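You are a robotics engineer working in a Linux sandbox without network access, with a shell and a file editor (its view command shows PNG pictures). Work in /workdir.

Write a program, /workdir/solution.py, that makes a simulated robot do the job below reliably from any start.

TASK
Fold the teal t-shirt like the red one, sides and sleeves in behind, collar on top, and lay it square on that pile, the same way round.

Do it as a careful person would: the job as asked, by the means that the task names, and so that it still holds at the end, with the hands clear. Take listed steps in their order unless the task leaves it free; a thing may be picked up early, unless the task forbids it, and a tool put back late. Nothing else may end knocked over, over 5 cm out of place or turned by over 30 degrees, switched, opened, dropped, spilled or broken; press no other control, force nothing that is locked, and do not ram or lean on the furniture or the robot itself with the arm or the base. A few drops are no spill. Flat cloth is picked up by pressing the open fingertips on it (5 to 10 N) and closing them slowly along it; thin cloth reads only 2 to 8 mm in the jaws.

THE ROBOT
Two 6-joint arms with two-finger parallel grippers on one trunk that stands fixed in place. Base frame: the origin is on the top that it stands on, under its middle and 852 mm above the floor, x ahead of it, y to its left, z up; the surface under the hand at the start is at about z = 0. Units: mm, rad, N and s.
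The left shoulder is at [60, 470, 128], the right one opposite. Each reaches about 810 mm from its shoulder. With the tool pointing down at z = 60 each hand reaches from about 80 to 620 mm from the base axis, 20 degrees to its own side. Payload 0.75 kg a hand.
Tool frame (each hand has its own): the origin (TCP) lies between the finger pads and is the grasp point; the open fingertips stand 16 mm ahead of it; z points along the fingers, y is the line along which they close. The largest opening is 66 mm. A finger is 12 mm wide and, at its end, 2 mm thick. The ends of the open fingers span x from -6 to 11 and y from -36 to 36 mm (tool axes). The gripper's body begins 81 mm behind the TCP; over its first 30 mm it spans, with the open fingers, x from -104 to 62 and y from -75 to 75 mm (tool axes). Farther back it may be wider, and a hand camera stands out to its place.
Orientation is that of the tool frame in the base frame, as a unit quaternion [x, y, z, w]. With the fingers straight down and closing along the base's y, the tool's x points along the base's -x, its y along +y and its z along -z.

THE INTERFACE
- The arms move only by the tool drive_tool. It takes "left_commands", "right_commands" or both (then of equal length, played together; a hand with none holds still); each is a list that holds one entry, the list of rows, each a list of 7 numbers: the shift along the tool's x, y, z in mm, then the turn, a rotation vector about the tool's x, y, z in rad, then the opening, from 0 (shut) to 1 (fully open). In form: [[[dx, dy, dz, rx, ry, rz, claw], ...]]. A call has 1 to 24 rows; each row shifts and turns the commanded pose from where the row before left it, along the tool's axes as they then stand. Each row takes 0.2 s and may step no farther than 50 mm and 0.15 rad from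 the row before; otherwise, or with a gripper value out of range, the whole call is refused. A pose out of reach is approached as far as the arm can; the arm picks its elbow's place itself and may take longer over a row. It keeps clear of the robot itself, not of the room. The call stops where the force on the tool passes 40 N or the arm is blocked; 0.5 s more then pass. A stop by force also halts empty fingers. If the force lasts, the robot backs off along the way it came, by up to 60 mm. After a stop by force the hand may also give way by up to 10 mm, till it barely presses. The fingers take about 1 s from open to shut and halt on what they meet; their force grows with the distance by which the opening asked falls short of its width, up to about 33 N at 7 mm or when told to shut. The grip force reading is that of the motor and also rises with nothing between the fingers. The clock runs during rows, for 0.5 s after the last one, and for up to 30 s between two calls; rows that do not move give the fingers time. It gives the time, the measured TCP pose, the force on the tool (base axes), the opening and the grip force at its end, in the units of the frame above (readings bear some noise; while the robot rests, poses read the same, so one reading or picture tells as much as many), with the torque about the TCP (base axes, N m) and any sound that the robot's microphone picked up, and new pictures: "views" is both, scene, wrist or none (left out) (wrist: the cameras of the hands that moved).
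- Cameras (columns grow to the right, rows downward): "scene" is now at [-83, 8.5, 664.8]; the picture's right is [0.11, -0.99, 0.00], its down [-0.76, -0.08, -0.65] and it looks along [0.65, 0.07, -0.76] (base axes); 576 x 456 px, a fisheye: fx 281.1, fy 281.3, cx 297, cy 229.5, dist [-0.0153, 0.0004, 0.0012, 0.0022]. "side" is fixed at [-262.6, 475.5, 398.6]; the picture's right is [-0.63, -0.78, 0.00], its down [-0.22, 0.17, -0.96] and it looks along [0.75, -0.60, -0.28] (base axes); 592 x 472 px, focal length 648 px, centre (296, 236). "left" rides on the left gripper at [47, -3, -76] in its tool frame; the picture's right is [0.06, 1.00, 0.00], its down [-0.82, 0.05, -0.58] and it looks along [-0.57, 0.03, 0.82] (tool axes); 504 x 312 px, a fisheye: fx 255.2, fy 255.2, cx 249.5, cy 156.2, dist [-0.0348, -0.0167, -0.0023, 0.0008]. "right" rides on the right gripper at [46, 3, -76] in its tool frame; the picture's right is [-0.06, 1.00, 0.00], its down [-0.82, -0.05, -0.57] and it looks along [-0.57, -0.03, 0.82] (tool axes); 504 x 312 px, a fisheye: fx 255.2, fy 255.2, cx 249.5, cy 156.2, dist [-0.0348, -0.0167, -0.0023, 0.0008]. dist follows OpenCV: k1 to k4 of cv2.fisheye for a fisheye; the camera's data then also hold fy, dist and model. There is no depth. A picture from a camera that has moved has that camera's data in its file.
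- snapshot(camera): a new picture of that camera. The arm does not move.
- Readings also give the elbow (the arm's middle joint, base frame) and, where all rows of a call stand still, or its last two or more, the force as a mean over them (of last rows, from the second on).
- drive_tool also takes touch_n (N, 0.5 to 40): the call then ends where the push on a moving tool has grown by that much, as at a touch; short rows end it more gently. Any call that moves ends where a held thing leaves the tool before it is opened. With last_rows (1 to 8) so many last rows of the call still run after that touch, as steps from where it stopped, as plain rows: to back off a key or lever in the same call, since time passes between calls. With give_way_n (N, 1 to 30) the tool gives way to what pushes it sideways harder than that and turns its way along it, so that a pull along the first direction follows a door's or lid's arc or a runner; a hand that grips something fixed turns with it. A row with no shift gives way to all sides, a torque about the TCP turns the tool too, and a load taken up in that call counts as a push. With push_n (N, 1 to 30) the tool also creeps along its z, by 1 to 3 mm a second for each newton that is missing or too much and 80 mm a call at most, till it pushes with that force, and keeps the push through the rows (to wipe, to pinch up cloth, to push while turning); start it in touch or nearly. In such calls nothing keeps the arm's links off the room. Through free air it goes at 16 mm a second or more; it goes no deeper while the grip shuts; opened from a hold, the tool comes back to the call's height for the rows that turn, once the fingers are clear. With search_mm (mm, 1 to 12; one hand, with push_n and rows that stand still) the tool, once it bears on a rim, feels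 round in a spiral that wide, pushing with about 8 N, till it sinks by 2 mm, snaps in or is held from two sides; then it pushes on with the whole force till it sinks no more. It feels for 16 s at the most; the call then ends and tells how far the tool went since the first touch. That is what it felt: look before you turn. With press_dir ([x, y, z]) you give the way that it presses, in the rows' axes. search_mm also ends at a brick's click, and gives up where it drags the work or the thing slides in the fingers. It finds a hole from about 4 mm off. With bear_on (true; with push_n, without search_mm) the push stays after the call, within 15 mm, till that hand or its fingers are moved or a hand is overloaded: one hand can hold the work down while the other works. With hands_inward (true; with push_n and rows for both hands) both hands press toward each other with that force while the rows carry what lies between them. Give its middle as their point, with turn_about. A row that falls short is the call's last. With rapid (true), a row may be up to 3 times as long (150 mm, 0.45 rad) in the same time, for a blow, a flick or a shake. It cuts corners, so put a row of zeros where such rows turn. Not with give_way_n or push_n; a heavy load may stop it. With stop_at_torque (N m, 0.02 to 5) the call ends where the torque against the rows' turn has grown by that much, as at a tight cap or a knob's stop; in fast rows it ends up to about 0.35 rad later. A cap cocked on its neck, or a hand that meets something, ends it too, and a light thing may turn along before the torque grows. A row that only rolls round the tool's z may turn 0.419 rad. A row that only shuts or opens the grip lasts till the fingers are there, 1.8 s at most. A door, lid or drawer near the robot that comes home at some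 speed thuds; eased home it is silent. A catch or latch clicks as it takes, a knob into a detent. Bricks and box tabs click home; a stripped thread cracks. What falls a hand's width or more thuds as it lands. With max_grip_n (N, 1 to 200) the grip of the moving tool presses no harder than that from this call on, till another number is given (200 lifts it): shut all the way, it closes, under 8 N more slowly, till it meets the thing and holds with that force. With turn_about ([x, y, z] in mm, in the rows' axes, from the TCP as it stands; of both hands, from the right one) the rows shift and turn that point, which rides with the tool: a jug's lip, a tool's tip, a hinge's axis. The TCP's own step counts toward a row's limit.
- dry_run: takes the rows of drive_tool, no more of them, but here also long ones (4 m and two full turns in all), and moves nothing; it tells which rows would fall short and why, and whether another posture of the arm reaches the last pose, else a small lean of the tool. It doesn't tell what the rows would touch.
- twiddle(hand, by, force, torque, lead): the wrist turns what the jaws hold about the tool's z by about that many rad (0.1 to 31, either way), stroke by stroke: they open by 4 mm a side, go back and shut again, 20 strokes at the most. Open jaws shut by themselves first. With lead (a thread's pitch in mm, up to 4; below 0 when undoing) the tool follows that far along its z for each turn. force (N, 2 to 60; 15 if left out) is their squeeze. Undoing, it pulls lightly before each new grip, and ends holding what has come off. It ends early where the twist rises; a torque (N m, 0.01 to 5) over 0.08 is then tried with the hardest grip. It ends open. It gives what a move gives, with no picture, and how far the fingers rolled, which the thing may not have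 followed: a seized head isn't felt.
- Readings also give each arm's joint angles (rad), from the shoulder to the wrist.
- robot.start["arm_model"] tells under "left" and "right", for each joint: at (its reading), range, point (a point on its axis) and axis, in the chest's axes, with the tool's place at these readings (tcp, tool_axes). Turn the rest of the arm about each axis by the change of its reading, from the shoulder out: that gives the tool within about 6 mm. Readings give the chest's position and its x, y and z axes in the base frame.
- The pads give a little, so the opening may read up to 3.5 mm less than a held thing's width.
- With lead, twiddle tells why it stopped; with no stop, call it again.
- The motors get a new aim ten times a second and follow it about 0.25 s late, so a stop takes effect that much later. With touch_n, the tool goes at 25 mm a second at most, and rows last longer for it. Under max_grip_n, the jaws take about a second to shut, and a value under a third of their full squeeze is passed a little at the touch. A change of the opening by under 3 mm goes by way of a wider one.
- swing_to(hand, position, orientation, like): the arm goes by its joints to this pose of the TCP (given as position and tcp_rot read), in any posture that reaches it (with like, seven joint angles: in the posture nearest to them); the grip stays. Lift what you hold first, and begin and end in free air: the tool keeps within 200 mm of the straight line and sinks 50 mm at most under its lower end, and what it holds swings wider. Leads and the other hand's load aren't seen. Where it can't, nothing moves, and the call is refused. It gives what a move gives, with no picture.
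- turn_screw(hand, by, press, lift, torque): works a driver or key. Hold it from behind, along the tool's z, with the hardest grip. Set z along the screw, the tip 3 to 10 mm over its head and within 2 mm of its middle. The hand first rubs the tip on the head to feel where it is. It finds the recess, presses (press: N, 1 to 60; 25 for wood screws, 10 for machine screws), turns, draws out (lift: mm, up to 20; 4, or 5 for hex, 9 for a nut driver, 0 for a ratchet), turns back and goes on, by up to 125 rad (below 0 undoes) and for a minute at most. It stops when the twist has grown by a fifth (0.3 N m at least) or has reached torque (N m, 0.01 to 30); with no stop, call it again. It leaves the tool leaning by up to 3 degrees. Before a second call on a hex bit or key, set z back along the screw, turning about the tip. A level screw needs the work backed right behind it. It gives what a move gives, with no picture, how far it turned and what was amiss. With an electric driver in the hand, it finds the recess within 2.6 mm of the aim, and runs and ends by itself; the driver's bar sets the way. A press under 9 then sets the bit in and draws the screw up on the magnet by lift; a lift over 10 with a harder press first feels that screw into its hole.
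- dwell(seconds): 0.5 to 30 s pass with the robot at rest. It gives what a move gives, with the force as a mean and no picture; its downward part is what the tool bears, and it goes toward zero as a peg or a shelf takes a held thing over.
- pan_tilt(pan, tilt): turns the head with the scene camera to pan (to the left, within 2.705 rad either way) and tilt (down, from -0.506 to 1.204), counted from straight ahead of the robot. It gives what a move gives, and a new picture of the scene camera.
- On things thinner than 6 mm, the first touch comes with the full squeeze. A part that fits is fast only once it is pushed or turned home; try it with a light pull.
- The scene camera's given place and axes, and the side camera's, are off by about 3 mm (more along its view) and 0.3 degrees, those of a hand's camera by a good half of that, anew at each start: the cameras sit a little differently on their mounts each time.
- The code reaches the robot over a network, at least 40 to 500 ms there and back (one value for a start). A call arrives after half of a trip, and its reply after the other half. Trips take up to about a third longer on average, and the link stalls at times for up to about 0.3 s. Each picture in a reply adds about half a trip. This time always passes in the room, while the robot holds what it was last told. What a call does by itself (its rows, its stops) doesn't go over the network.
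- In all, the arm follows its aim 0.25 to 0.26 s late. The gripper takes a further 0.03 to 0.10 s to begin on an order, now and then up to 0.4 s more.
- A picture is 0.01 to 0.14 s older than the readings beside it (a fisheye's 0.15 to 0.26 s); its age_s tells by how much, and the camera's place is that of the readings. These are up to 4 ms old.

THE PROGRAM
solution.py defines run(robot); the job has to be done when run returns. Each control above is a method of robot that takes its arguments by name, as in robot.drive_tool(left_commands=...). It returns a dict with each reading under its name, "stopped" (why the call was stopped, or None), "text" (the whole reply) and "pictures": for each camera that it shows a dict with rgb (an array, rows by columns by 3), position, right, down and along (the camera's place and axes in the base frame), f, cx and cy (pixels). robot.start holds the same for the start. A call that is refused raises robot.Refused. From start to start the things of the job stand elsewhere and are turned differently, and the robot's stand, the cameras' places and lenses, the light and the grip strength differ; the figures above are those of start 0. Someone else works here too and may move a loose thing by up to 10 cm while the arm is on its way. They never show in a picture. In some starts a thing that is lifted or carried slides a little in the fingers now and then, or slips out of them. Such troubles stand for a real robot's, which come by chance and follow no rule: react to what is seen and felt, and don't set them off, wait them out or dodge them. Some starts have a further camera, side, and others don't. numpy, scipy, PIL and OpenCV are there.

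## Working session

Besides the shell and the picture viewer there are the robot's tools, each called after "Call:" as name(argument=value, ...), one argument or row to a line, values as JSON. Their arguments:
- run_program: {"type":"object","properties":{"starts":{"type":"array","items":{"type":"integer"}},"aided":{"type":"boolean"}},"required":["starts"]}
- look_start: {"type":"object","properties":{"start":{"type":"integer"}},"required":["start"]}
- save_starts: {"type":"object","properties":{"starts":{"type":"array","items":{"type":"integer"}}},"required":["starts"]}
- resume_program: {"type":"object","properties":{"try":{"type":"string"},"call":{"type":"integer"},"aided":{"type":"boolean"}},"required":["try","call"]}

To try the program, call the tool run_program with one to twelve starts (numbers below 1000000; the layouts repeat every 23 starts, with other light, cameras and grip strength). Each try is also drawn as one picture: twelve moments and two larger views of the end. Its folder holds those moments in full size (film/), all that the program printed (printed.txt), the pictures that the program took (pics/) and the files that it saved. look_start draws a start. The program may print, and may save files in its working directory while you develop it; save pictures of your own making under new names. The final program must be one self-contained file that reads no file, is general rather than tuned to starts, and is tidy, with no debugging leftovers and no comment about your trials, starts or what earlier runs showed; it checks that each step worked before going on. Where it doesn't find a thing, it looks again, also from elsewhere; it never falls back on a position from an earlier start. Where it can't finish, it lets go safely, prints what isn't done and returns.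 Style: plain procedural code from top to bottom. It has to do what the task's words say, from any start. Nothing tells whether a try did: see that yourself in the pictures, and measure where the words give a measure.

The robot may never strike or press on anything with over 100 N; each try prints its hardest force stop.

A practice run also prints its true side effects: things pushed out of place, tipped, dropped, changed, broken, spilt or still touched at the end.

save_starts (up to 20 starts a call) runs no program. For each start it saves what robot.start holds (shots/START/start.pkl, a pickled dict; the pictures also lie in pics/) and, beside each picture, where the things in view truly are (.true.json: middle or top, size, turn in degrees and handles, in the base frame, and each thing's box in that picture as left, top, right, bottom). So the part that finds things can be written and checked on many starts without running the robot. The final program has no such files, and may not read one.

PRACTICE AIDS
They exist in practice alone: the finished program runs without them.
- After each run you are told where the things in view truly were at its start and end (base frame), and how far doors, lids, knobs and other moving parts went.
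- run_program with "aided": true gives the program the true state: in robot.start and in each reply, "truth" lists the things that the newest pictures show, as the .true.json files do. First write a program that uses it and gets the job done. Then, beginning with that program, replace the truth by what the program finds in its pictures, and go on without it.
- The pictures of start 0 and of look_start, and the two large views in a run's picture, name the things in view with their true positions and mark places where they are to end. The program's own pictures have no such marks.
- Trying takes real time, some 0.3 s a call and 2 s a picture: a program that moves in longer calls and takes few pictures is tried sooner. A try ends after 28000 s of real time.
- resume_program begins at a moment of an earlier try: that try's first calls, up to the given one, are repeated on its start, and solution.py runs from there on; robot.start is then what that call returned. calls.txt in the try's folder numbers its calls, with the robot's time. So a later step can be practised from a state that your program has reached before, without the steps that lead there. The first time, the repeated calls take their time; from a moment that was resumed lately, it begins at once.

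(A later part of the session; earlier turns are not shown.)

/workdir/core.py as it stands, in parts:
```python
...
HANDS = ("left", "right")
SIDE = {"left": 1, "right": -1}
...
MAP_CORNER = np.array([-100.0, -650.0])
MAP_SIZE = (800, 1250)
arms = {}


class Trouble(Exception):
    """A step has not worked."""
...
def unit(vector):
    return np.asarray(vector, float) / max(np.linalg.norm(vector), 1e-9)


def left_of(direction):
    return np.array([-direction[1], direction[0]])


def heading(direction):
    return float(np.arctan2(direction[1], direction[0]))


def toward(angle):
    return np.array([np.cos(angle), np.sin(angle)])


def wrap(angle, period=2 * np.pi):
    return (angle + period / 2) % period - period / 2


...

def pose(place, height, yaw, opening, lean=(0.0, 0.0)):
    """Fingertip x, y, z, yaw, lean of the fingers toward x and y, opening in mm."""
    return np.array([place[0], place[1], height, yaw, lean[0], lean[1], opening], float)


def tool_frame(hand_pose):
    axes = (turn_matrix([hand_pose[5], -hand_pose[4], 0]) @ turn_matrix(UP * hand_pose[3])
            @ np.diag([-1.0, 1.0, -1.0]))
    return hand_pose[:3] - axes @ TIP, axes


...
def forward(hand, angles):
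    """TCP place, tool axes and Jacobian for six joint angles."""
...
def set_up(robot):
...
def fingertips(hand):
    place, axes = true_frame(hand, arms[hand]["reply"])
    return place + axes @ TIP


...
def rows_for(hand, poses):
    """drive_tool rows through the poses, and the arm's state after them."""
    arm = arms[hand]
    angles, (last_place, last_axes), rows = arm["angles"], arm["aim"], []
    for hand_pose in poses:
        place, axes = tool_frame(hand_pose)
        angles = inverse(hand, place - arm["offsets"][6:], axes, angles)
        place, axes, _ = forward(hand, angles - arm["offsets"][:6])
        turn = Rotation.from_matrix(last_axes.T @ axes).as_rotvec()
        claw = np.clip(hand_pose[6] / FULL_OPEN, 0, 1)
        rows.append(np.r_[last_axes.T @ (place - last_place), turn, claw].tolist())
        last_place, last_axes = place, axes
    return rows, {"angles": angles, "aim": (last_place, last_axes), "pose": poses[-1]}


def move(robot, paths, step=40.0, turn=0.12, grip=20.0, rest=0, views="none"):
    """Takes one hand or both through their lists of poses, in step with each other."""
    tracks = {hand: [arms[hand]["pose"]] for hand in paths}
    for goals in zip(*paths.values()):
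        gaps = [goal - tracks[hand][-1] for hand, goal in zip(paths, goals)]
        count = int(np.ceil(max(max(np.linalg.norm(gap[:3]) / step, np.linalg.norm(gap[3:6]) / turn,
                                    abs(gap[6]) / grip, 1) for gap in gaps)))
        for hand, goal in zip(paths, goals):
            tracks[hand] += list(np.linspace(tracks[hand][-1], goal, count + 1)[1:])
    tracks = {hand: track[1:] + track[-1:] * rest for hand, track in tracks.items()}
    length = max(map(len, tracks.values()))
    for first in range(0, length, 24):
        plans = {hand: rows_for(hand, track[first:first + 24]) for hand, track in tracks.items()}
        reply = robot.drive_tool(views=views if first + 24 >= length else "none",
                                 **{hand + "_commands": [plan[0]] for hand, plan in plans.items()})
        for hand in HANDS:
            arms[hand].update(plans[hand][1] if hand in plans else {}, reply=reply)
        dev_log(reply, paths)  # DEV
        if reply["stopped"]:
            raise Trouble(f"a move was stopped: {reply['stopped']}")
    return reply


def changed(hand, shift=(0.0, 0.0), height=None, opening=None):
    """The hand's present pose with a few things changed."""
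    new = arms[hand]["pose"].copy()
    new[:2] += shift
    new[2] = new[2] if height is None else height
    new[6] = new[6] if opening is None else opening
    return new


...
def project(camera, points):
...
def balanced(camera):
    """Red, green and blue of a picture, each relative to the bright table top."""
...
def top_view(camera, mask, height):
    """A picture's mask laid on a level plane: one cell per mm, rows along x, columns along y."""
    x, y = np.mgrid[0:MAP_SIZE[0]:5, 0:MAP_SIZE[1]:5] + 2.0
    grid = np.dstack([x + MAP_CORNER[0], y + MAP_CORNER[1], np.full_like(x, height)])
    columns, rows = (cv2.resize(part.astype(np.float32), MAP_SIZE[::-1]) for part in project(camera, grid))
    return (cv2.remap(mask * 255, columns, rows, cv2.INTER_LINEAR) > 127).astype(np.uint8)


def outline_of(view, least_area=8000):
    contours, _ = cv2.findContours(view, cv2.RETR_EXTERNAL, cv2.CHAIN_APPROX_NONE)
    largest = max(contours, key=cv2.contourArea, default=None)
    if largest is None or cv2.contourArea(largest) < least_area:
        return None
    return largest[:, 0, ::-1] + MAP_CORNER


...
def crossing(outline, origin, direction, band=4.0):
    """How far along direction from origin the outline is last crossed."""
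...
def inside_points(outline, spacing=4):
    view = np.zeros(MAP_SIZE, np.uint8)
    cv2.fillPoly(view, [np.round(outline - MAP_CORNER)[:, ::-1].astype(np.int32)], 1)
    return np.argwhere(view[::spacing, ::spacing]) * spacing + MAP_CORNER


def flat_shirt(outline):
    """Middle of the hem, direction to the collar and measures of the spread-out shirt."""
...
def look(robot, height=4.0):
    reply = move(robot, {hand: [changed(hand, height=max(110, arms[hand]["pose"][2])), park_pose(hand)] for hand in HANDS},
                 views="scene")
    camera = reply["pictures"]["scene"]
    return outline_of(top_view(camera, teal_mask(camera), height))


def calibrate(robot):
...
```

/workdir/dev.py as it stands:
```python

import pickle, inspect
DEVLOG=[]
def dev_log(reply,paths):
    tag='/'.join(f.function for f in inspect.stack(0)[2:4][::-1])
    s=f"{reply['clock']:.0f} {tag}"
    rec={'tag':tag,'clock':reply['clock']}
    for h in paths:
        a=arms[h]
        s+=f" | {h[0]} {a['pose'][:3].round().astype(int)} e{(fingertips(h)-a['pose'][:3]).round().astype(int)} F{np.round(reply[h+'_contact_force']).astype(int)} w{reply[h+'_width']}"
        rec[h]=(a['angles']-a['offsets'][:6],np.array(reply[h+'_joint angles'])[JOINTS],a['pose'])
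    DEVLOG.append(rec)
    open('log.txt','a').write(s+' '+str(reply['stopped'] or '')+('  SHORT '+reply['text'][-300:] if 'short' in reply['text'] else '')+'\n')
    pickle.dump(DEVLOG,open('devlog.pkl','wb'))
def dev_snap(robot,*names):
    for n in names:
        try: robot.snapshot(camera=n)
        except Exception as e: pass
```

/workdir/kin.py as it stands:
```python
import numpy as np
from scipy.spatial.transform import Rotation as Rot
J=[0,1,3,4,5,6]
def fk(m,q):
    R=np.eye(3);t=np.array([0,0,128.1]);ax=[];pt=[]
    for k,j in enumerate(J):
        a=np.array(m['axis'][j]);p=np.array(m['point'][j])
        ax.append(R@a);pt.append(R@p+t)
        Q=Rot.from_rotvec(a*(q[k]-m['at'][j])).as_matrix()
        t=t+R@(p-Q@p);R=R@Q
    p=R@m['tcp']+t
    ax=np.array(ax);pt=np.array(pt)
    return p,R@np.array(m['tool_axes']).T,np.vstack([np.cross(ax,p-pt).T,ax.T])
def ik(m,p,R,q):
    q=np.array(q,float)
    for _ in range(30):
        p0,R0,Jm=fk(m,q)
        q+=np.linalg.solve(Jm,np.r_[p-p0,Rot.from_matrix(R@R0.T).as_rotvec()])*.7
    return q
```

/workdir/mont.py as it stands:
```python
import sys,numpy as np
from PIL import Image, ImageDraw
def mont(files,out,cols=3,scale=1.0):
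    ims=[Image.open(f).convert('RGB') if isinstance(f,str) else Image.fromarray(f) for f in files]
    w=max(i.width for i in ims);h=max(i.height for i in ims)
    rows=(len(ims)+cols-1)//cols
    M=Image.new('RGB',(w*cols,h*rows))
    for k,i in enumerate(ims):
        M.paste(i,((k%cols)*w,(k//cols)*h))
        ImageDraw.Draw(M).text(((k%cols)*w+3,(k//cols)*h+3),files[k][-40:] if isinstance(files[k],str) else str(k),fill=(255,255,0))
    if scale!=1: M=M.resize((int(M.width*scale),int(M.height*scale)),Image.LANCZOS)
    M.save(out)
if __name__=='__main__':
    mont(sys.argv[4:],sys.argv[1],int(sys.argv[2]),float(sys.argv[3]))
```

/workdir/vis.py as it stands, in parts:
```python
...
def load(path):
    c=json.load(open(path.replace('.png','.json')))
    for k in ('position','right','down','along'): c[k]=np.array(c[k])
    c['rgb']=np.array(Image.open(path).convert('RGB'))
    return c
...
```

View /workdir/m1.png

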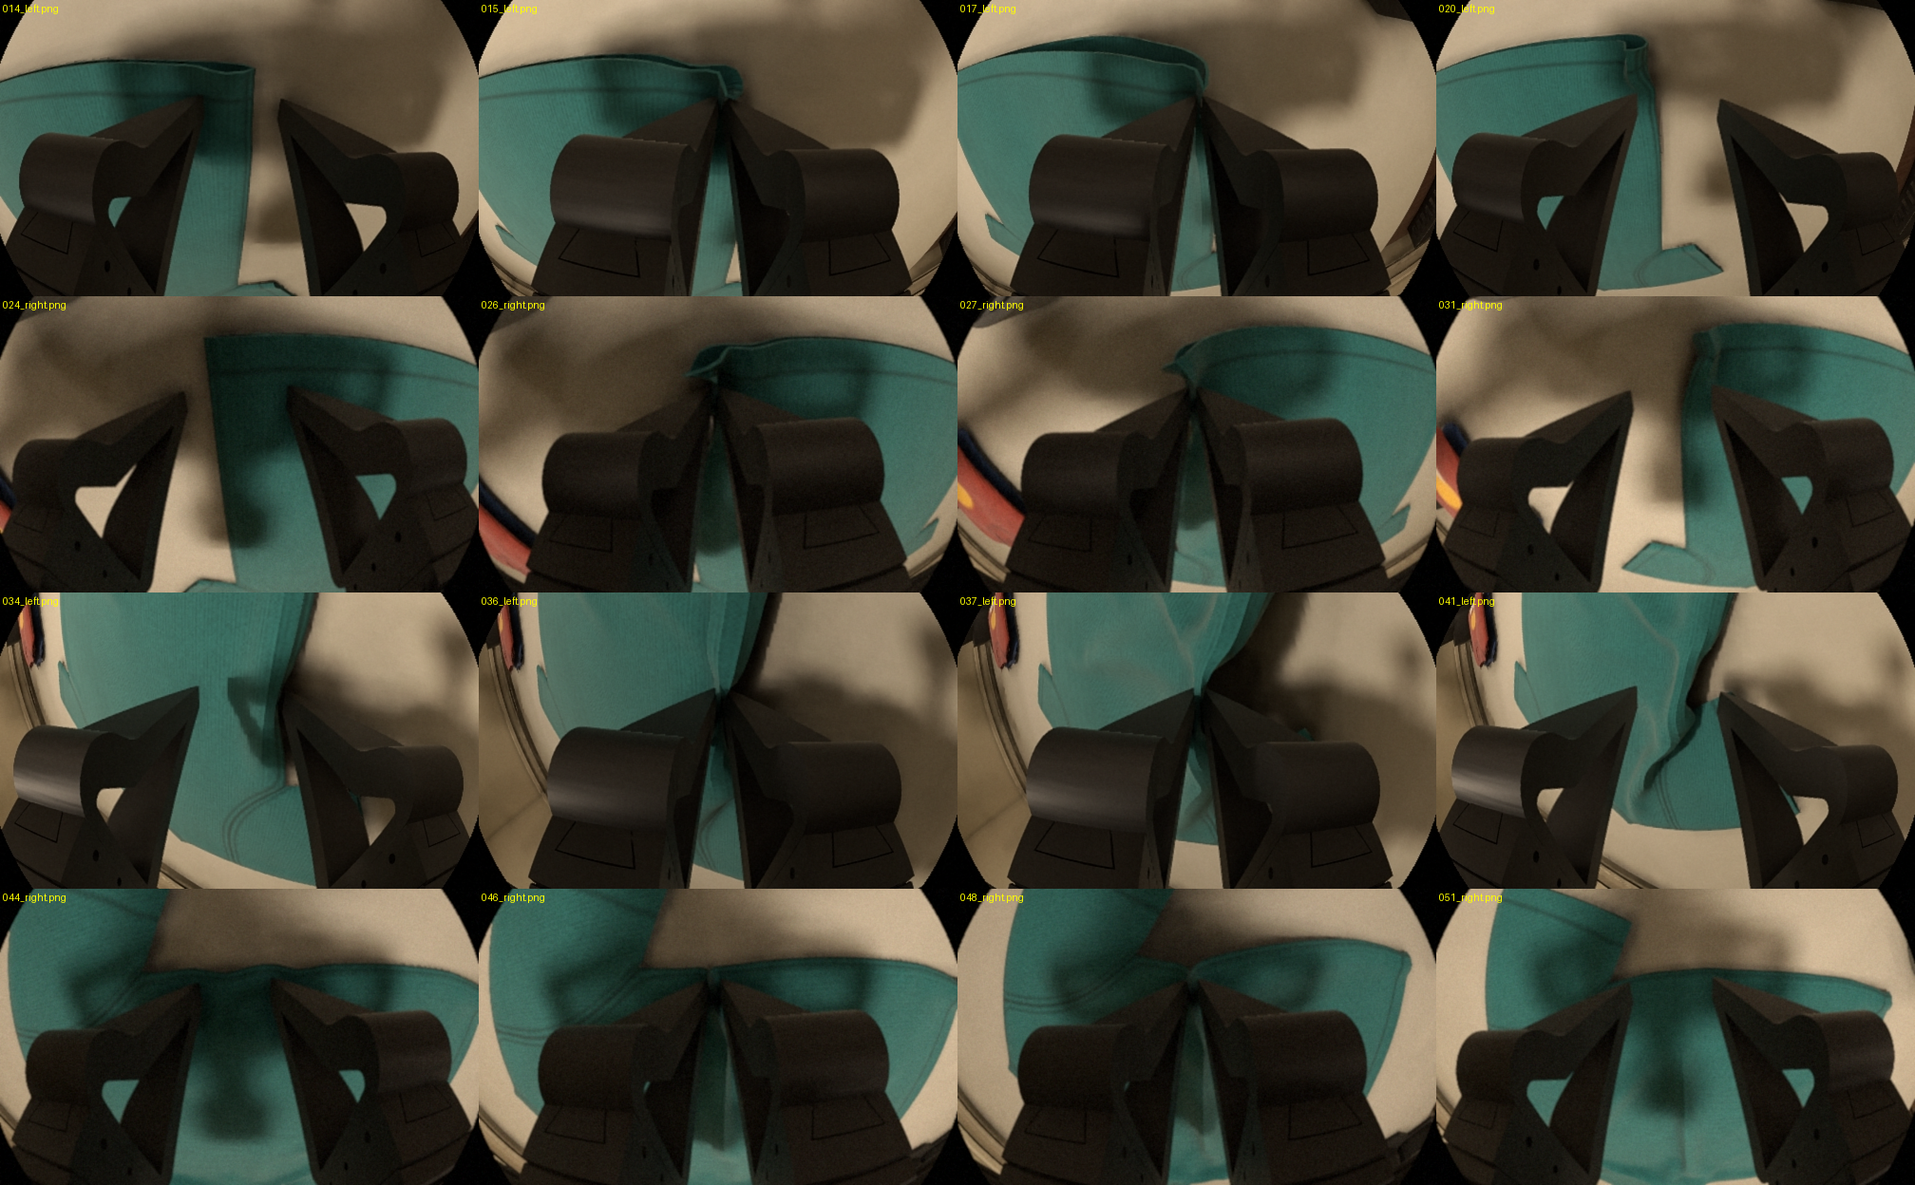

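View /workdir/m2.png

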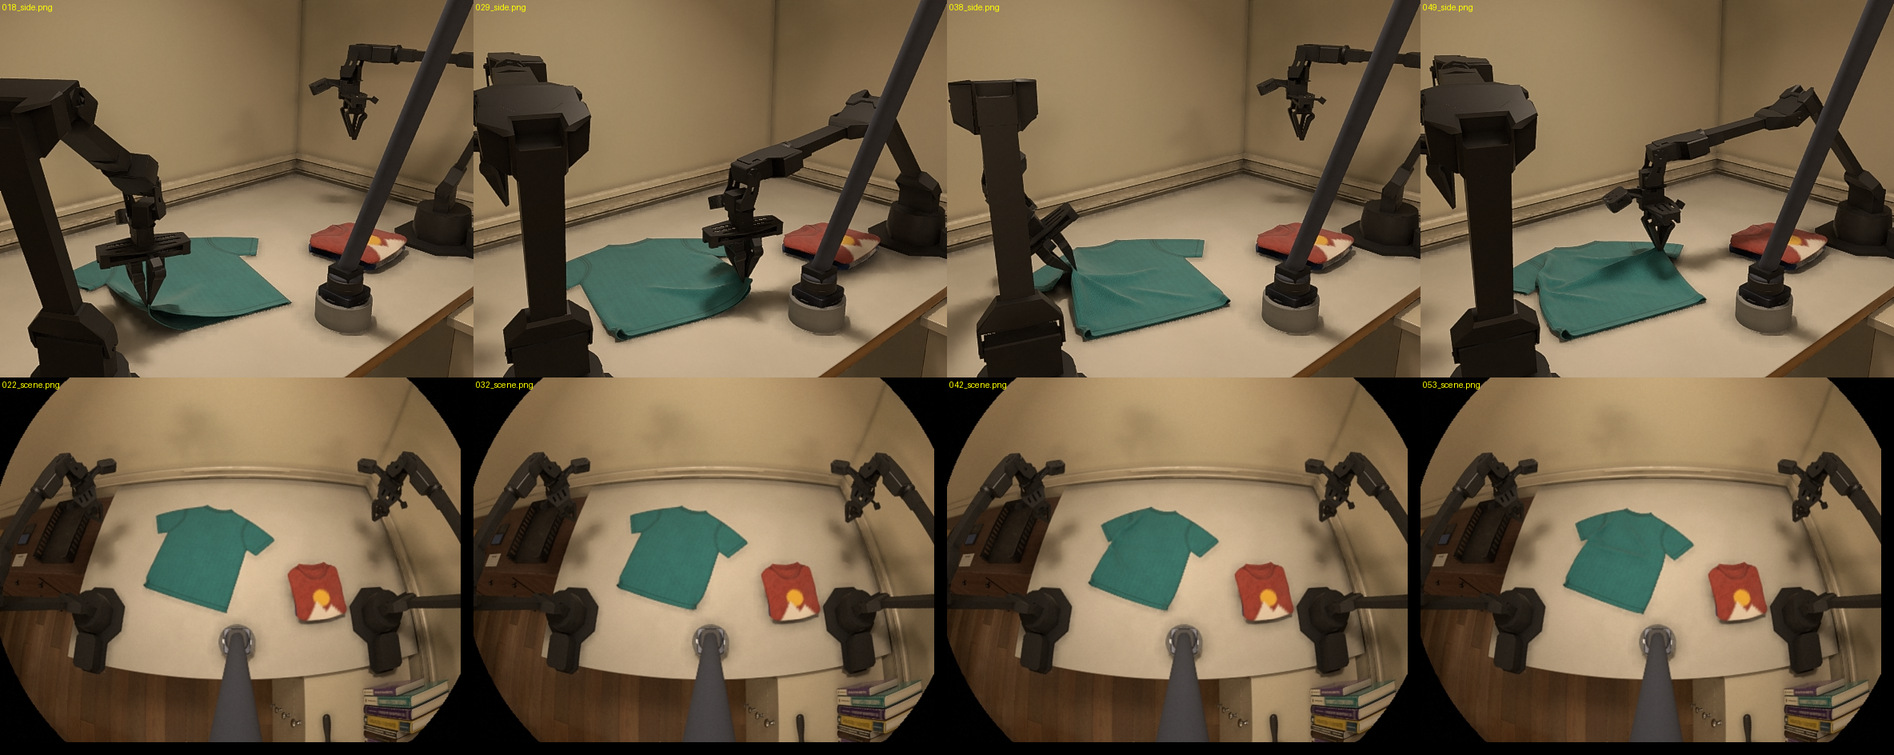

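```bash
cd /workdir; cat >> core.py <<'E'


def red_mask(camera):
    red, green, _ = balanced(camera)
    return ((red - green) / (red + green + 0.15) > 0.19).astype(np.uint8)


def side_lines(outline, middle, up, reach):
    """Direction, centre line and width given by the two long sides within reach of the middle."""
    for _ in range(2):
        across, stations = left_of(up), np.linspace(-reach, reach, 11)
        left = np.array([crossing(outline, middle + up * s, across) for s in stations])
        right = np.array([crossing(outline, middle + up * s, -across) for s in stations])
        slope, shift = np.polyfit(stations, (left - right) / 2, 1)
        middle, up = middle + across * shift, unit(up + across * slope)
    return middle, up, left + right


def find_pile(camera, height=33.0):
    view = cv2.morphologyEx(top_view(camera, red_mask(camera), height), cv2.MORPH_OPEN, np.ones((5, 5)))
    for contour in sorted(cv2.findContours(view, cv2.RETR_EXTERNAL, cv2.CHAIN_APPROX_NONE)[0],
                          key=cv2.contourArea, reverse=True):
        hull = cv2.convexHull(contour)
        corners = cv2.boxPoints(cv2.minAreaRect(hull))[:, ::-1] + MAP_CORNER
        sides = np.linalg.norm(corners[1:3] - corners[:2], axis=1)
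        if sides.min() < 140 or sides.max() > 260 or cv2.contourArea(contour) < 0.55 * sides.prod():
            continue
        outline = outline_of(cv2.fillPoly(np.zeros_like(view), [hull], 1))
        gaps = cKDTree(outline).query(corners)[0]
        end = int(np.argmax(gaps + np.roll(gaps, 1)))
        middle = corners.mean(axis=0)
        middle, up, widths = side_lines(outline, middle, unit(corners[end] + corners[end - 1] - 2 * middle), 50)
        along = (outline - middle) @ up
        near, far = -crossing(outline, middle, -up, 30), along.max()
        return {"middle": middle + up * (near + far) / 2, "up": up, "width": widths.mean(), "length": far - near,
                "gaps":np.roll(gaps,1-end), "outline": outline}
    return None
E
cat > tp.py <<'E'
from core import *
import vis,json,pickle
from mont import mont
ims=[]
for i in range(23):
    c=vis.load(f'shots/{i}/pics/000_scene.png');T=json.load(open(f'shots/{i}/pics/000_scene.true.json'))['things'][1]
    p=find_pile(c);u=toward(np.radians(T['yaw']+90));d=p['middle']-T['centre'][:2]
    print(i,'along %.0f across %.0f ang %.1f w %.0f l %.0f'%(d@u,d@left_of(u),np.degrees(wrap(heading(p['up'])-heading(u))),p['width'],p['length']),p['gaps'].round())
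    S,Tt=np.meshgrid(np.arange(140,-140,-1.),np.arange(140,-140,-1.),indexing='ij')
    P=T['centre'][:2]+S[...,None]*u+Tt[...,None]*left_of(u)
    uv=vis.project(c,np.dstack([P,np.full_like(S,33)])).astype(np.float32)
    im=cv2.remap(c['rgb'],uv[...,0],uv[...,1],cv2.INTER_LINEAR)
    o=p['outline']-T['centre'][:2];im[np.round(140-o@u).astype(int),np.round(140-o@left_of(u)).astype(int)]=(0,255,0)
    cv2.rectangle(im,(50,40),(230,240),(0,0,255));ims.append(im)
mont(ims,'m1.png',6)
E
python3 tp.py
```

```text
0 along 3 across 2 ang 1.1 w 169 l 182 [22. 24. 10. 10.]
1 along 4 across 4 ang 0.6 w 171 l 182 [22. 23. 12. 10.]
2 along 1 across 7 ang 1.8 w 175 l 181 [23. 23. 12. 10.]
3 along 2 across 3 ang 0.2 w 169 l 182 [21. 20. 13. 11.]
4 along 3 across 9 ang 2.7 w 177 l 179 [24. 24. 11. 14.]
5 along 1 across 2 ang 2.1 w 174 l 182 [24. 24.  9. 13.]
6 along 2 across 1 ang 1.5 w 175 l 182 [22. 25. 12. 12.]
7 along -4 across 2 ang 0.6 w 173 l 180 [22. 21. 12. 11.]
8 along -4 across 0 ang 0.4 w 171 l 182 [23. 20. 12. 12.]
9 along -2 across 2 ang 0.3 w 170 l 179 [21. 22. 12.  8.]
10 along -1 across 1 ang -0.2 w 169 l 183 [22. 24. 14. 10.]
11 along -2 across 1 ang 1.4 w 169 l 180 [21. 22. 10. 10.]
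12 along -8 across 3 ang 0.7 w 167 l 180 [22. 21. 12. 10.]
13 along 1 across 3 ang 0.4 w 169 l 181 [22. 22. 11.  9.]
14 along 2 across 5 ang 0.8 w 169 l 178 [21. 22. 13.  8.]
15 along -8 across 7 ang 0.4 w 168 l 181 [22. 21. 14. 10.]
16 along 2 across 3 ang 2.1 w 175 l 182 [23. 24. 11. 12.]
17 along 4 across 6 ang 1.2 w 173 l 179 [22. 24. 13.  8.]
18 along 5 across 2 ang 0.9 w 172 l 185 [23. 24. 11.  9.]
19 along -1 across 4 ang 0.2 w 171 l 183 [22. 23. 14. 10.]
20 along 0 across 0 ang 1.0 w 174 l 181 [22. 21. 13.  8.]
21 along 5 across 4 ang 0.4 w 170 l 182 [21. 20. 11. 11.]
22 along 6 across -1 ang 1.5 w 177 l 183 [24. 24. 10. 13.]
```

View /workdir/m1.png

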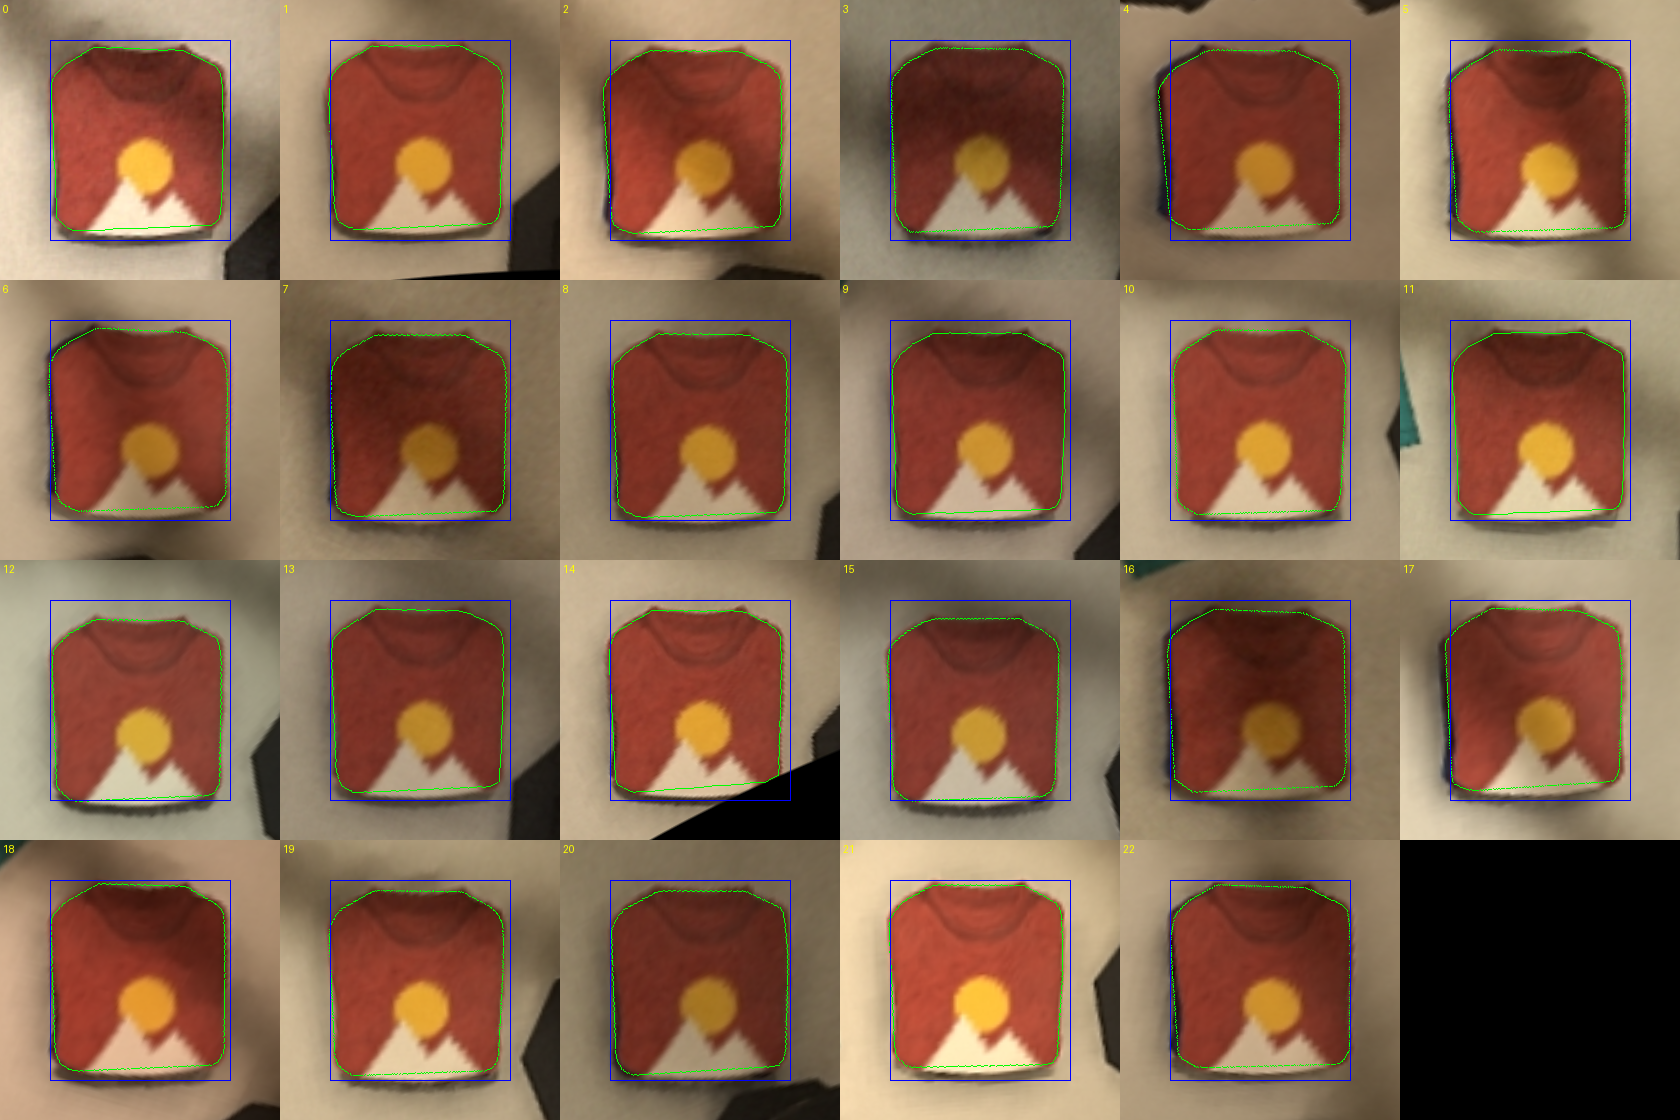

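```bash
cd /workdir; python3 - <<'E'
s=open('core.py').read()
s=s.replace('''def pose(place, height, yaw, opening, lean=(0.0, 0.0)):
    """Fingertip x, y, z, yaw, lean of the fingers toward x and y, opening in mm."""
    return np.array([place[0], place[1], height, yaw, lean[0], lean[1], opening], float)''','''def pose(place, height, yaw, opening, lean=(0.0, 0.0), press=0.0):
    """Fingertip x, y, z, yaw, lean of the fingers toward x and y, opening (mm), downward push (N)."""
    return np.array([place[0], place[1], height, yaw, lean[0], lean[1], opening, press], float)''')
s=s.replace('''        place, axes, _ = forward(hand, angles - arm["offsets"][:6])
''','''        preload = -hand_pose[7] * forward(hand, angles)[2][2] / JOINT_STIFFNESS
        place, axes, _ = forward(hand, angles + preload - arm["offsets"][:6])
''')
s=s.replace('''TIP = ''','''JOINT_STIFFNESS = np.array([43, 265, 227, 30, 37, 10]) * 1000.0
WRIST_TO_TIP = 216.0
WRIST_REACH = 588.0
TIP = ''',1)
s=s.replace('''def changed(hand, shift=(0.0, 0.0), height=None, opening=None):''','''def in_reach(hand, hand_pose, way=None):
    """The pose, leant along way (else away from the shoulder) just enough for the arm to get there."""
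    shoulder, new = arms[hand]["shoulder"] + arms[hand]["offsets"][6:], hand_pose.copy()
    way = unit(new[:2] - shoulder[:2]) if way is None else way
    for _ in range(100):
        if np.linalg.norm(new[:3] - WRIST_TO_TIP * tool_frame(new)[1][:, 2] - shoulder) <= WRIST_REACH:
            return new
        new[4:6] += 0.01 * way
    raise Trouble(f"the {hand} hand cannot reach {hand_pose[:3].round()}")


def changed(hand, shift=(0.0, 0.0), height=None, opening=None, press=0.0):''')
s=s.replace('''    new[6] = new[6] if opening is None else opening
''','''    new[6] = new[6] if opening is None else opening
    new[7] = press
''')
s=s.replace('''    for goals in zip(*paths.values()):
''','''    for goals in zip(*paths.values()):
        goals = [in_reach(hand, goal) for hand, goal in zip(paths, goals)]
''')
s=s.replace('''    camera = reply["pictures"]["scene"]
    return outline_of''','''    camera = seen["scene"] = reply["pictures"]["scene"]
    return outline_of''').replace('arms = {}\n','arms = {}\nseen = {}\n')
open('core.py','w').write(s)
E
cat >> dev.py <<'E'
def dev_save(name,**kw):
    a={h:{k:(v if k!='reply' else {x:y for x,y in v.items() if x!='pictures'}) for k,v in arms[h].items()} for h in HANDS}
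    pickle.dump((a,seen,kw),open(name+'.pkl','wb'))
    open('log.txt','a').write(f"SAVED {name} at {arms['left']['reply']['clock']}\n")
def dev_load(path):
    a,s,kw=pickle.load(open(path,'rb'));arms.update(a);seen.update(s);return kw
def dev_print(*a):
    open('log.txt','a').write(' '.join(map(str,a))+'\n')
def dev_truth():
    for t in arms['left']['reply'].get('truth',[]):
        if 'teal' in t['name']: dev_print('TRUTH',{k:t[k] for k in ('own_corners','neck','top_z','lies_open')})
np.set_printoptions(precision=2,suppress=True,legacy='1.25')
E
cat > e4.py <<'E'
def pinch(robot, grips, top=5.0):
    """grips: hand -> (pose at table, shift while closing)"""
    def at(p,z,press=0):
        q=p.copy();q[2]=z;q[7]=press;return q
    move(robot,{h:[at(p,90)] for h,(p,_) in grips.items()})
    move(robot,{h:[at(p,top+18)] for h,(p,_) in grips.items()},step=25)
    move(robot,{h:[at(p,-2,6)] for h,(p,_) in grips.items()},step=8,rest=1,views='wrist')
    move(robot,{h:[changed(h,sh,fingertips(h)[2]-6,0,7)] for h,(p,sh) in grips.items()},grip=6,rest=1,views='wrist')

def side_fold(robot,sh,hand,half,kind):
    other='left' if hand=='right' else 'right'
    up=sh['up'];out=left_of(up)*SIDE[hand];a=heading(up);o=sh['outline']
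    ph=sh['hem']+up*22;pc=sh['hem']+up*(sh['cuff']-18)
    eh,ec=crossing(o,ph,out),crossing(o,pc,out)
    d,g=22,12
    grips={hand:(pose(pc+out*(ec+(g-d)/2),0,a,d+g),-out*((d+g)/2-2))}
    if kind=='edge':
        grips[other]=(pose(ph+out*(eh+(g-d)/2),0,a,d+g),-out*((d+g)/2-2));th=eh-d
    else:
        grips[other]=(in_reach(other,pose(ph+out*(eh-10),0,a+SIDE[hand]*np.pi/2,26),out),up*10);th=eh-10
    pinch(robot,grips)
    R={hand:ec-d-half,other:th-half}
    paths={h:[] for h in grips}
    for t in np.linspace(0,1,11)[1:]:
        for h in grips:
            r=R[h]-2
            q=changed(h,-out*r*(1-np.cos(np.pi*t)),height=5+(0.8*r)*np.sin(np.pi*t)+8*(1-t)+t*(12 if h==hand else 6))
            if h==other and kind=='para': q[4:6]=q[4:6]*(1-t)+t*out*0.75
            if h==other and kind=='edge': q[4:6]=t*out*0.6
            paths[h].append(q)
    move(robot,{h:p[:5] for h,p in paths.items()},step=20,views='scene')
    dev_snap(robot,'side')
    move(robot,{h:p[5:] for h,p in paths.items()},step=20,views='wrist')
    z={h:arms[h]['pose'][2] for h in grips}
    lift={h:(8 if h==other and kind=='edge' else 0) for h in grips}
    move(robot,{h:[changed(h,-out*8,z[h]+lift[h],24),changed(h,-out*35,z[h]+18+lift[h],24),changed(h,-out*40,80,24)] for h in grips},step=15,grip=6)

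def strip(o,up):
    mid=inside_points(o).mean(0)
    mid,up,w=side_lines(o,mid,up,130)
    hem=mid-up*crossing(o,mid,-up,25)
    return {'hem':hem,'up':up,'widths':w,'length':((o-hem)@up).max(),'neck':crossing(o,hem,up,10)}

def half_fold(robot,o,st):
    up=st['up'];v=left_of(up);a=heading(up);d,g=24,12
    grips={};travel={}
    for h in HANDS:
        out=v*SIDE[h];p=st['hem']+up*30
        p=p+out*(crossing(o,p,out)-24);e=p-up*crossing(o,p,-up)
        grips[h]=(pose(e+up*(d-g)/2,0,a-SIDE[h]*np.pi/2,d+g,-out*0.6),up*((d+g)/2-2))
        travel[h]=st['neck']-8-(e-st['hem'])@up-2*d
    pinch(robot,grips,12)
    paths={h:[] for h in grips}
    for t in np.linspace(0,1,13)[1:]:
        for h in grips:
            r=travel[h]/2
            paths[h].append(changed(h,up*r*(1-np.cos(np.pi*t)),height=13+0.75*r*np.sin(np.pi*t)+t*12))
    move(robot,{h:p[:6] for h,p in paths.items()},step=25,views='scene')
    dev_snap(robot,'side')
    move(robot,{h:p[6:] for h,p in paths.items()},step=25,views='wrist')
    dev_snap(robot,'side')
    move(robot,{h:[changed(h,up*8,25,24),changed(h,up*35,43,24),changed(h,up*35,90,24)] for h in grips},step=15,grip=6)

def carry(robot,o,up,pile):
    mid=inside_points(o).mean(0)
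    mid,up,w=side_lines(o,mid,up,55)
    e=mid-up*crossing(o,mid,-up,15);L=((o-e)@up).max()
    dev_print('packet',w,L)
    a=heading(up)-np.pi/2;d,g=30,14;h='right'
    pinch(robot,{h:(in_reach(h,pose(e+up*(d-g)/2,0,a,d+g),left_of(up)),up*((d+g)/2-3))},25)
    p0=arms[h]['pose'][:2].copy();u=pile['up'];b=heading(u)+np.pi/2
    far=pile['middle']+u*95;near=pile['middle']-u*97
    move(robot,{h:[pose(p0+up*5,90,a,0),pose(p0,170,a,0),pose(p0+[-30,-40],240,a,0)]},step=20,views='scene')
    dev_snap(robot,'side')
    move(robot,{h:[pose(far+u*50,250,b,0)]},step=25,views='scene')
    dev_snap(robot,'side')
    move(robot,{h:[pose(far+u*50,190,b,0),pose(far-u*50,170,b,0),pose(far-u*120,120,b,0)]},step=15,views='scene')
    dev_snap(robot,'side')
    move(robot,{h:[pose(near+u*35,80,b,0),pose(near+u*25,45,b,0)]},step=12,views='both')
    dev_snap(robot,'side')
    move(robot,{h:[changed(h,-u*10,47,30),changed(h,-u*35,70,30),changed(h,-u*35,120,30)]},step=15,grip=6)

def run(robot):
    set_up(robot)
    robot.pan_tilt(pan=0,tilt=1.05)
    calibrate(robot)
    o=look(robot);sh=flat_shirt(o);dev_print(sh);sh['outline']=o
    dev_save('s0',sh=sh)
    pan=robot.start['head pan, tilt'][0]
    side_fold(robot,sh,'right',88,'edge' if pan>0 else 'para')
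    o=look(robot);dev_truth()
    up=sh['up'];v=left_of(up)
    S=np.linspace(30,190,9);e=[crossing(o,sh['hem']+up*s,v) for s in S];k,c=np.polyfit(S,e,1)
    up2=unit(up+v*k);p=sh['hem']+v*c+up2*60-left_of(up2)*sh['width']/2
    q=p+left_of(up2)*100
    sh.update(up=up2,hem=p-up2*crossing(o,q,-up2,20),outline=o)
    dev_save('s1',sh=sh)
    side_fold(robot,sh,'left',88,'para')
    o=look(robot,7);dev_truth();dev_snap(robot,'side')
    st=strip(o,sh['up']);dev_print(st)
    dev_save('s2',sh=sh)
    half_fold(robot,o,st)
    o=look(robot,10);dev_truth();dev_snap(robot,'side')
    dev_save('s3',sh=sh)
    carry(robot,o,st['up'],find_pile(seen['scene']))
    o=look(robot,50);dev_truth();dev_snap(robot,'side')
    dev_save('s4',sh=sh)
E
cat core.py dev.py e4.py > solution.py
cat > fake.py <<'E'
"""Offline stand-in for the robot: perfect tracking, replays pictures. Catches code errors and joint-limit breaches."""
import pickle,sys,runpy,numpy as np,os
from scipy.spatial.transform import Rotation as Rot
import kin
class Robot:
    class Refused(Exception): pass
    def __init__(s,n):
        s.start=pickle.load(open(f'/workdir/shots/{n}/start.pkl','rb'));s.r=dict(s.start);s.t=0
    def drive_tool(s,views='none',**kw):
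        r=dict(s.r)
        for h in ('left','right'):
            if h+'_commands' not in kw: continue
            p=np.array(r[h+'_position']);R=Rot.from_quat(r[h+'_tcp_rot']);q=np.array(r[h+'_joint angles']);m=s.start['arm_model'][h]
            for row in kw[h+'_commands'][0]:
                assert np.linalg.norm(row[:3])<=50 and np.linalg.norm(row[3:6])<=.15,row
                p=p+R.apply(row[:3]);R=R*Rot.from_rotvec(row[3:6])
            n=len(kw[h+'_commands'][0])
            q[kin.J]=s.arms[h]['angles']
            r.update({h+'_position':p,h+'_tcp_rot':R.as_quat(),h+'_width':max(4,row[6]*66)})
            q[kin.J]=kin.ik(m,p,R.as_matrix(),s.G['_last'][h]);r[h+'_joint angles']=q
            rg=np.array(m['range'])
            if (q<rg[:,0]-1e-6).any() or (q>rg[:,1]+1e-6).any(): print('LIMIT',h,p,q)
        s.t+=n*.2+.7;r['clock']=s.t;s.r=r;return r
    def pan_tilt(s,**k): return s.r
    def snapshot(s,**k): return s.r
if __name__=='__main__':
    os.makedirs('/tmp/f',exist_ok=True);os.chdir('/tmp/f');open('log.txt','w')
    G={};exec(compile(open('/workdir/solution.py').read(),'/workdir/solution.py','exec'),G)
    rf=G['rows_for'];G['_last']={}
    def rows_for(h,p):
        o=rf(h,p);G['_last'][h]=o[1]['angles'];return o
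    G['rows_for']=rows_for;G['fit_offsets']=lambda *a:(np.zeros(9),0.2)
    rb=Robot(int(sys.argv[1]));rb.arms=G['arms'];rb.G=G;G['run'](rb);print('time',rb.t)
E
python3 fake.py 0
```

```text
left [0. 0. 0. 0. 0. 0.] [0. 0. 0.] 0.2
right [0. 0. 0. 0. 0. 0.] [0. 0. 0.] 0.2
time 121.99999999999997
```

Call:
run_program(
  starts=[0,7,9,18],
  aided=true,
)

```text
start 0: the program ran to its end; ended at 131 s after 54 calls; force stops 0; side effects: none; picture: runs/006_start0/film.png
truly, at the start (base frame, mm): teal t-shirt middle [343.0, 68.0, 2.0], its own corners (two of the hem, then the upper outer ends) [[157.0, -106.0, 2.0], [122.0, 193.0, 3.0], [416.0, 308.0, 3.0], [470.0, -149.0, 3.0]], the middle of its top edge [522.0, 89.0, 2.0], 100% lying open; folded red t-shirt middle [209.0, -267.0, 30.0], turned -91.0 degrees; folded blue t-shirt middle [215.0, -274.0, 10.0], turned -93.0 degrees
truly, at the end (base frame, mm): teal t-shirt middle [200.0, -262.0, 56.0], its own corners (two of the hem, then the upper outer ends) [[279.0, -200.0, 48.0], [288.0, -269.0, 46.0], [211.0, -213.0, 58.0], [222.0, -308.0, 55.0]], the middle of its top edge [294.0, -248.0, 47.0], 25% lying open; folded red t-shirt middle [209.0, -267.0, 30.0], turned -91.0 degrees; folded blue t-shirt middle [215.0, -274.0, 10.0], turned -93.0 degrees
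left [ 0.6  0.2 -0.5 -2.2  1.6 -0.5] [11.  -2.2 -3.9] 0.24274156786178147
right [ 1.4  0.2 -0.  -4.5 -1.5 -0.1] [0.7 3.4 2.6] 0.23382343481124201

start 7: the program ran to its end; ended at 138 s after 54 calls; force stops 0; side effects: none; picture: runs/006_start7/film.png
truly, at the start (base frame, mm): teal t-shirt middle [353.0, 40.0, 2.0], its own corners (two of the hem, then the upper outer ends) [[146.0, -108.0, 2.0], [150.0, 193.0, 3.0], [457.0, 269.0, 3.0], [451.0, -192.0, 3.0]], the middle of its top edge [533.0, 38.0, 2.0], 100% lying open; folded red t-shirt middle [290.0, -359.0, 30.0], turned -78.0 degrees; folded blue t-shirt middle [298.0, -361.0, 10.0], turned -81.0 degrees
truly, at the end (base frame, mm): teal t-shirt middle [297.0, -354.0, 57.0], its own corners (two of the hem, then the upper outer ends) [[359.0, -284.0, 42.0], [389.0, -381.0, 45.0], [322.0, -297.0, 59.0], [342.0, -391.0, 59.0]], the middle of its top edge [389.0, -350.0, 42.0], 25% lying open; folded red t-shirt middle [290.0, -359.0, 30.0], turned -78.0 degrees; folded blue t-shirt middle [298.0, -361.0, 10.0], turned -81.0 degrees
left [ 1.6  0.8 -0.9 -3.7 -1.6 -1.1] [-2.1 -2.4  1.2] 0.2908680563520245
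right [ 0.2  0.   0.3 -1.3 -1.5  0.8] [-5.8  4.7  0.8] 0.24419508873512166

start 9: the program ran to its end; ended at 150 s after 54 calls; force stops 0; side effects: none; picture: runs/006_start9/film.png
truly, at the start (base frame, mm): teal t-shirt middle [374.0, 56.0, 2.0], its own corners (two of the hem, then the upper outer ends) [[166.0, -91.0, 2.0], [171.0, 210.0, 3.0], [479.0, 285.0, 3.0], [471.0, -176.0, 3.0]], the middle of its top edge [554.0, 53.0, 2.0], 100% lying open; folded red t-shirt middle [229.0, -262.0, 30.0], turned -93.0 degrees; folded blue t-shirt middle [235.0, -269.0, 10.0], turned -96.0 degrees
truly, at the end (base frame, mm): teal t-shirt middle [234.0, -264.0, 60.0], its own corners (two of the hem, then the upper outer ends) [[312.0, -217.0, 47.0], [303.0, -318.0, 49.0], [278.0, -217.0, 54.0], [261.0, -314.0, 62.0]], the middle of its top edge [312.0, -263.0, 43.0], 23% lying open; folded red t-shirt middle [229.0, -262.0, 30.0], turned -93.0 degrees; folded blue t-shirt middle [235.0, -269.0, 10.0], turned -96.0 degrees
left [-1.   0.2 -0.7  2.  -1.1 -0.6] [-5.1 -1.7 -4.7] 0.3301102688843526
right [ 0.  -0.   0.  -0.3  0.8 -2.1] [ 2.8  4.8 -1.4] 0.26367617193866333

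start 18: the program ran to its end; ended at 134 s after 54 calls; force stops 0; side effects: none; picture: runs/006_start18/film.png
truly, at the start (base frame, mm): teal t-shirt middle [341.0, 74.0, 2.0], its own corners (two of the hem, then the upper outer ends) [[124.0, -60.0, 2.0], [149.0, 240.0, 3.0], [460.0, 295.0, 3.0], [423.0, -164.0, 3.0]], the middle of its top edge [520.0, 59.0, 2.0], 100% lying open; folded red t-shirt middle [256.0, -281.0, 30.0], turned -80.0 degrees; folded blue t-shirt middle [264.0, -283.0, 10.0], turned -83.0 degrees
truly, at the end (base frame, mm): teal t-shirt middle [274.0, -279.0, 58.0], its own corners (two of the hem, then the upper outer ends) [[319.0, -217.0, 42.0], [335.0, -310.0, 42.0], [334.0, -221.0, 42.0], [344.0, -303.0, 54.0]], the middle of its top edge [361.0, -255.0, 38.0], 24% lying open; folded red t-shirt middle [256.0, -281.0, 30.0], turned -80.0 degrees; folded blue t-shirt middle [264.0, -283.0, 10.0], turned -83.0 degrees
left [ 0.2  0.6 -0.  -0.4 -2.6 -1.1] [-2.5  3.5  3.2] 0.2673572137726204
right [-1.  -0.3  0.3  1.8  1.7 -2.3] [10.6  3.4 -1. ] 0.25078106543077194
```

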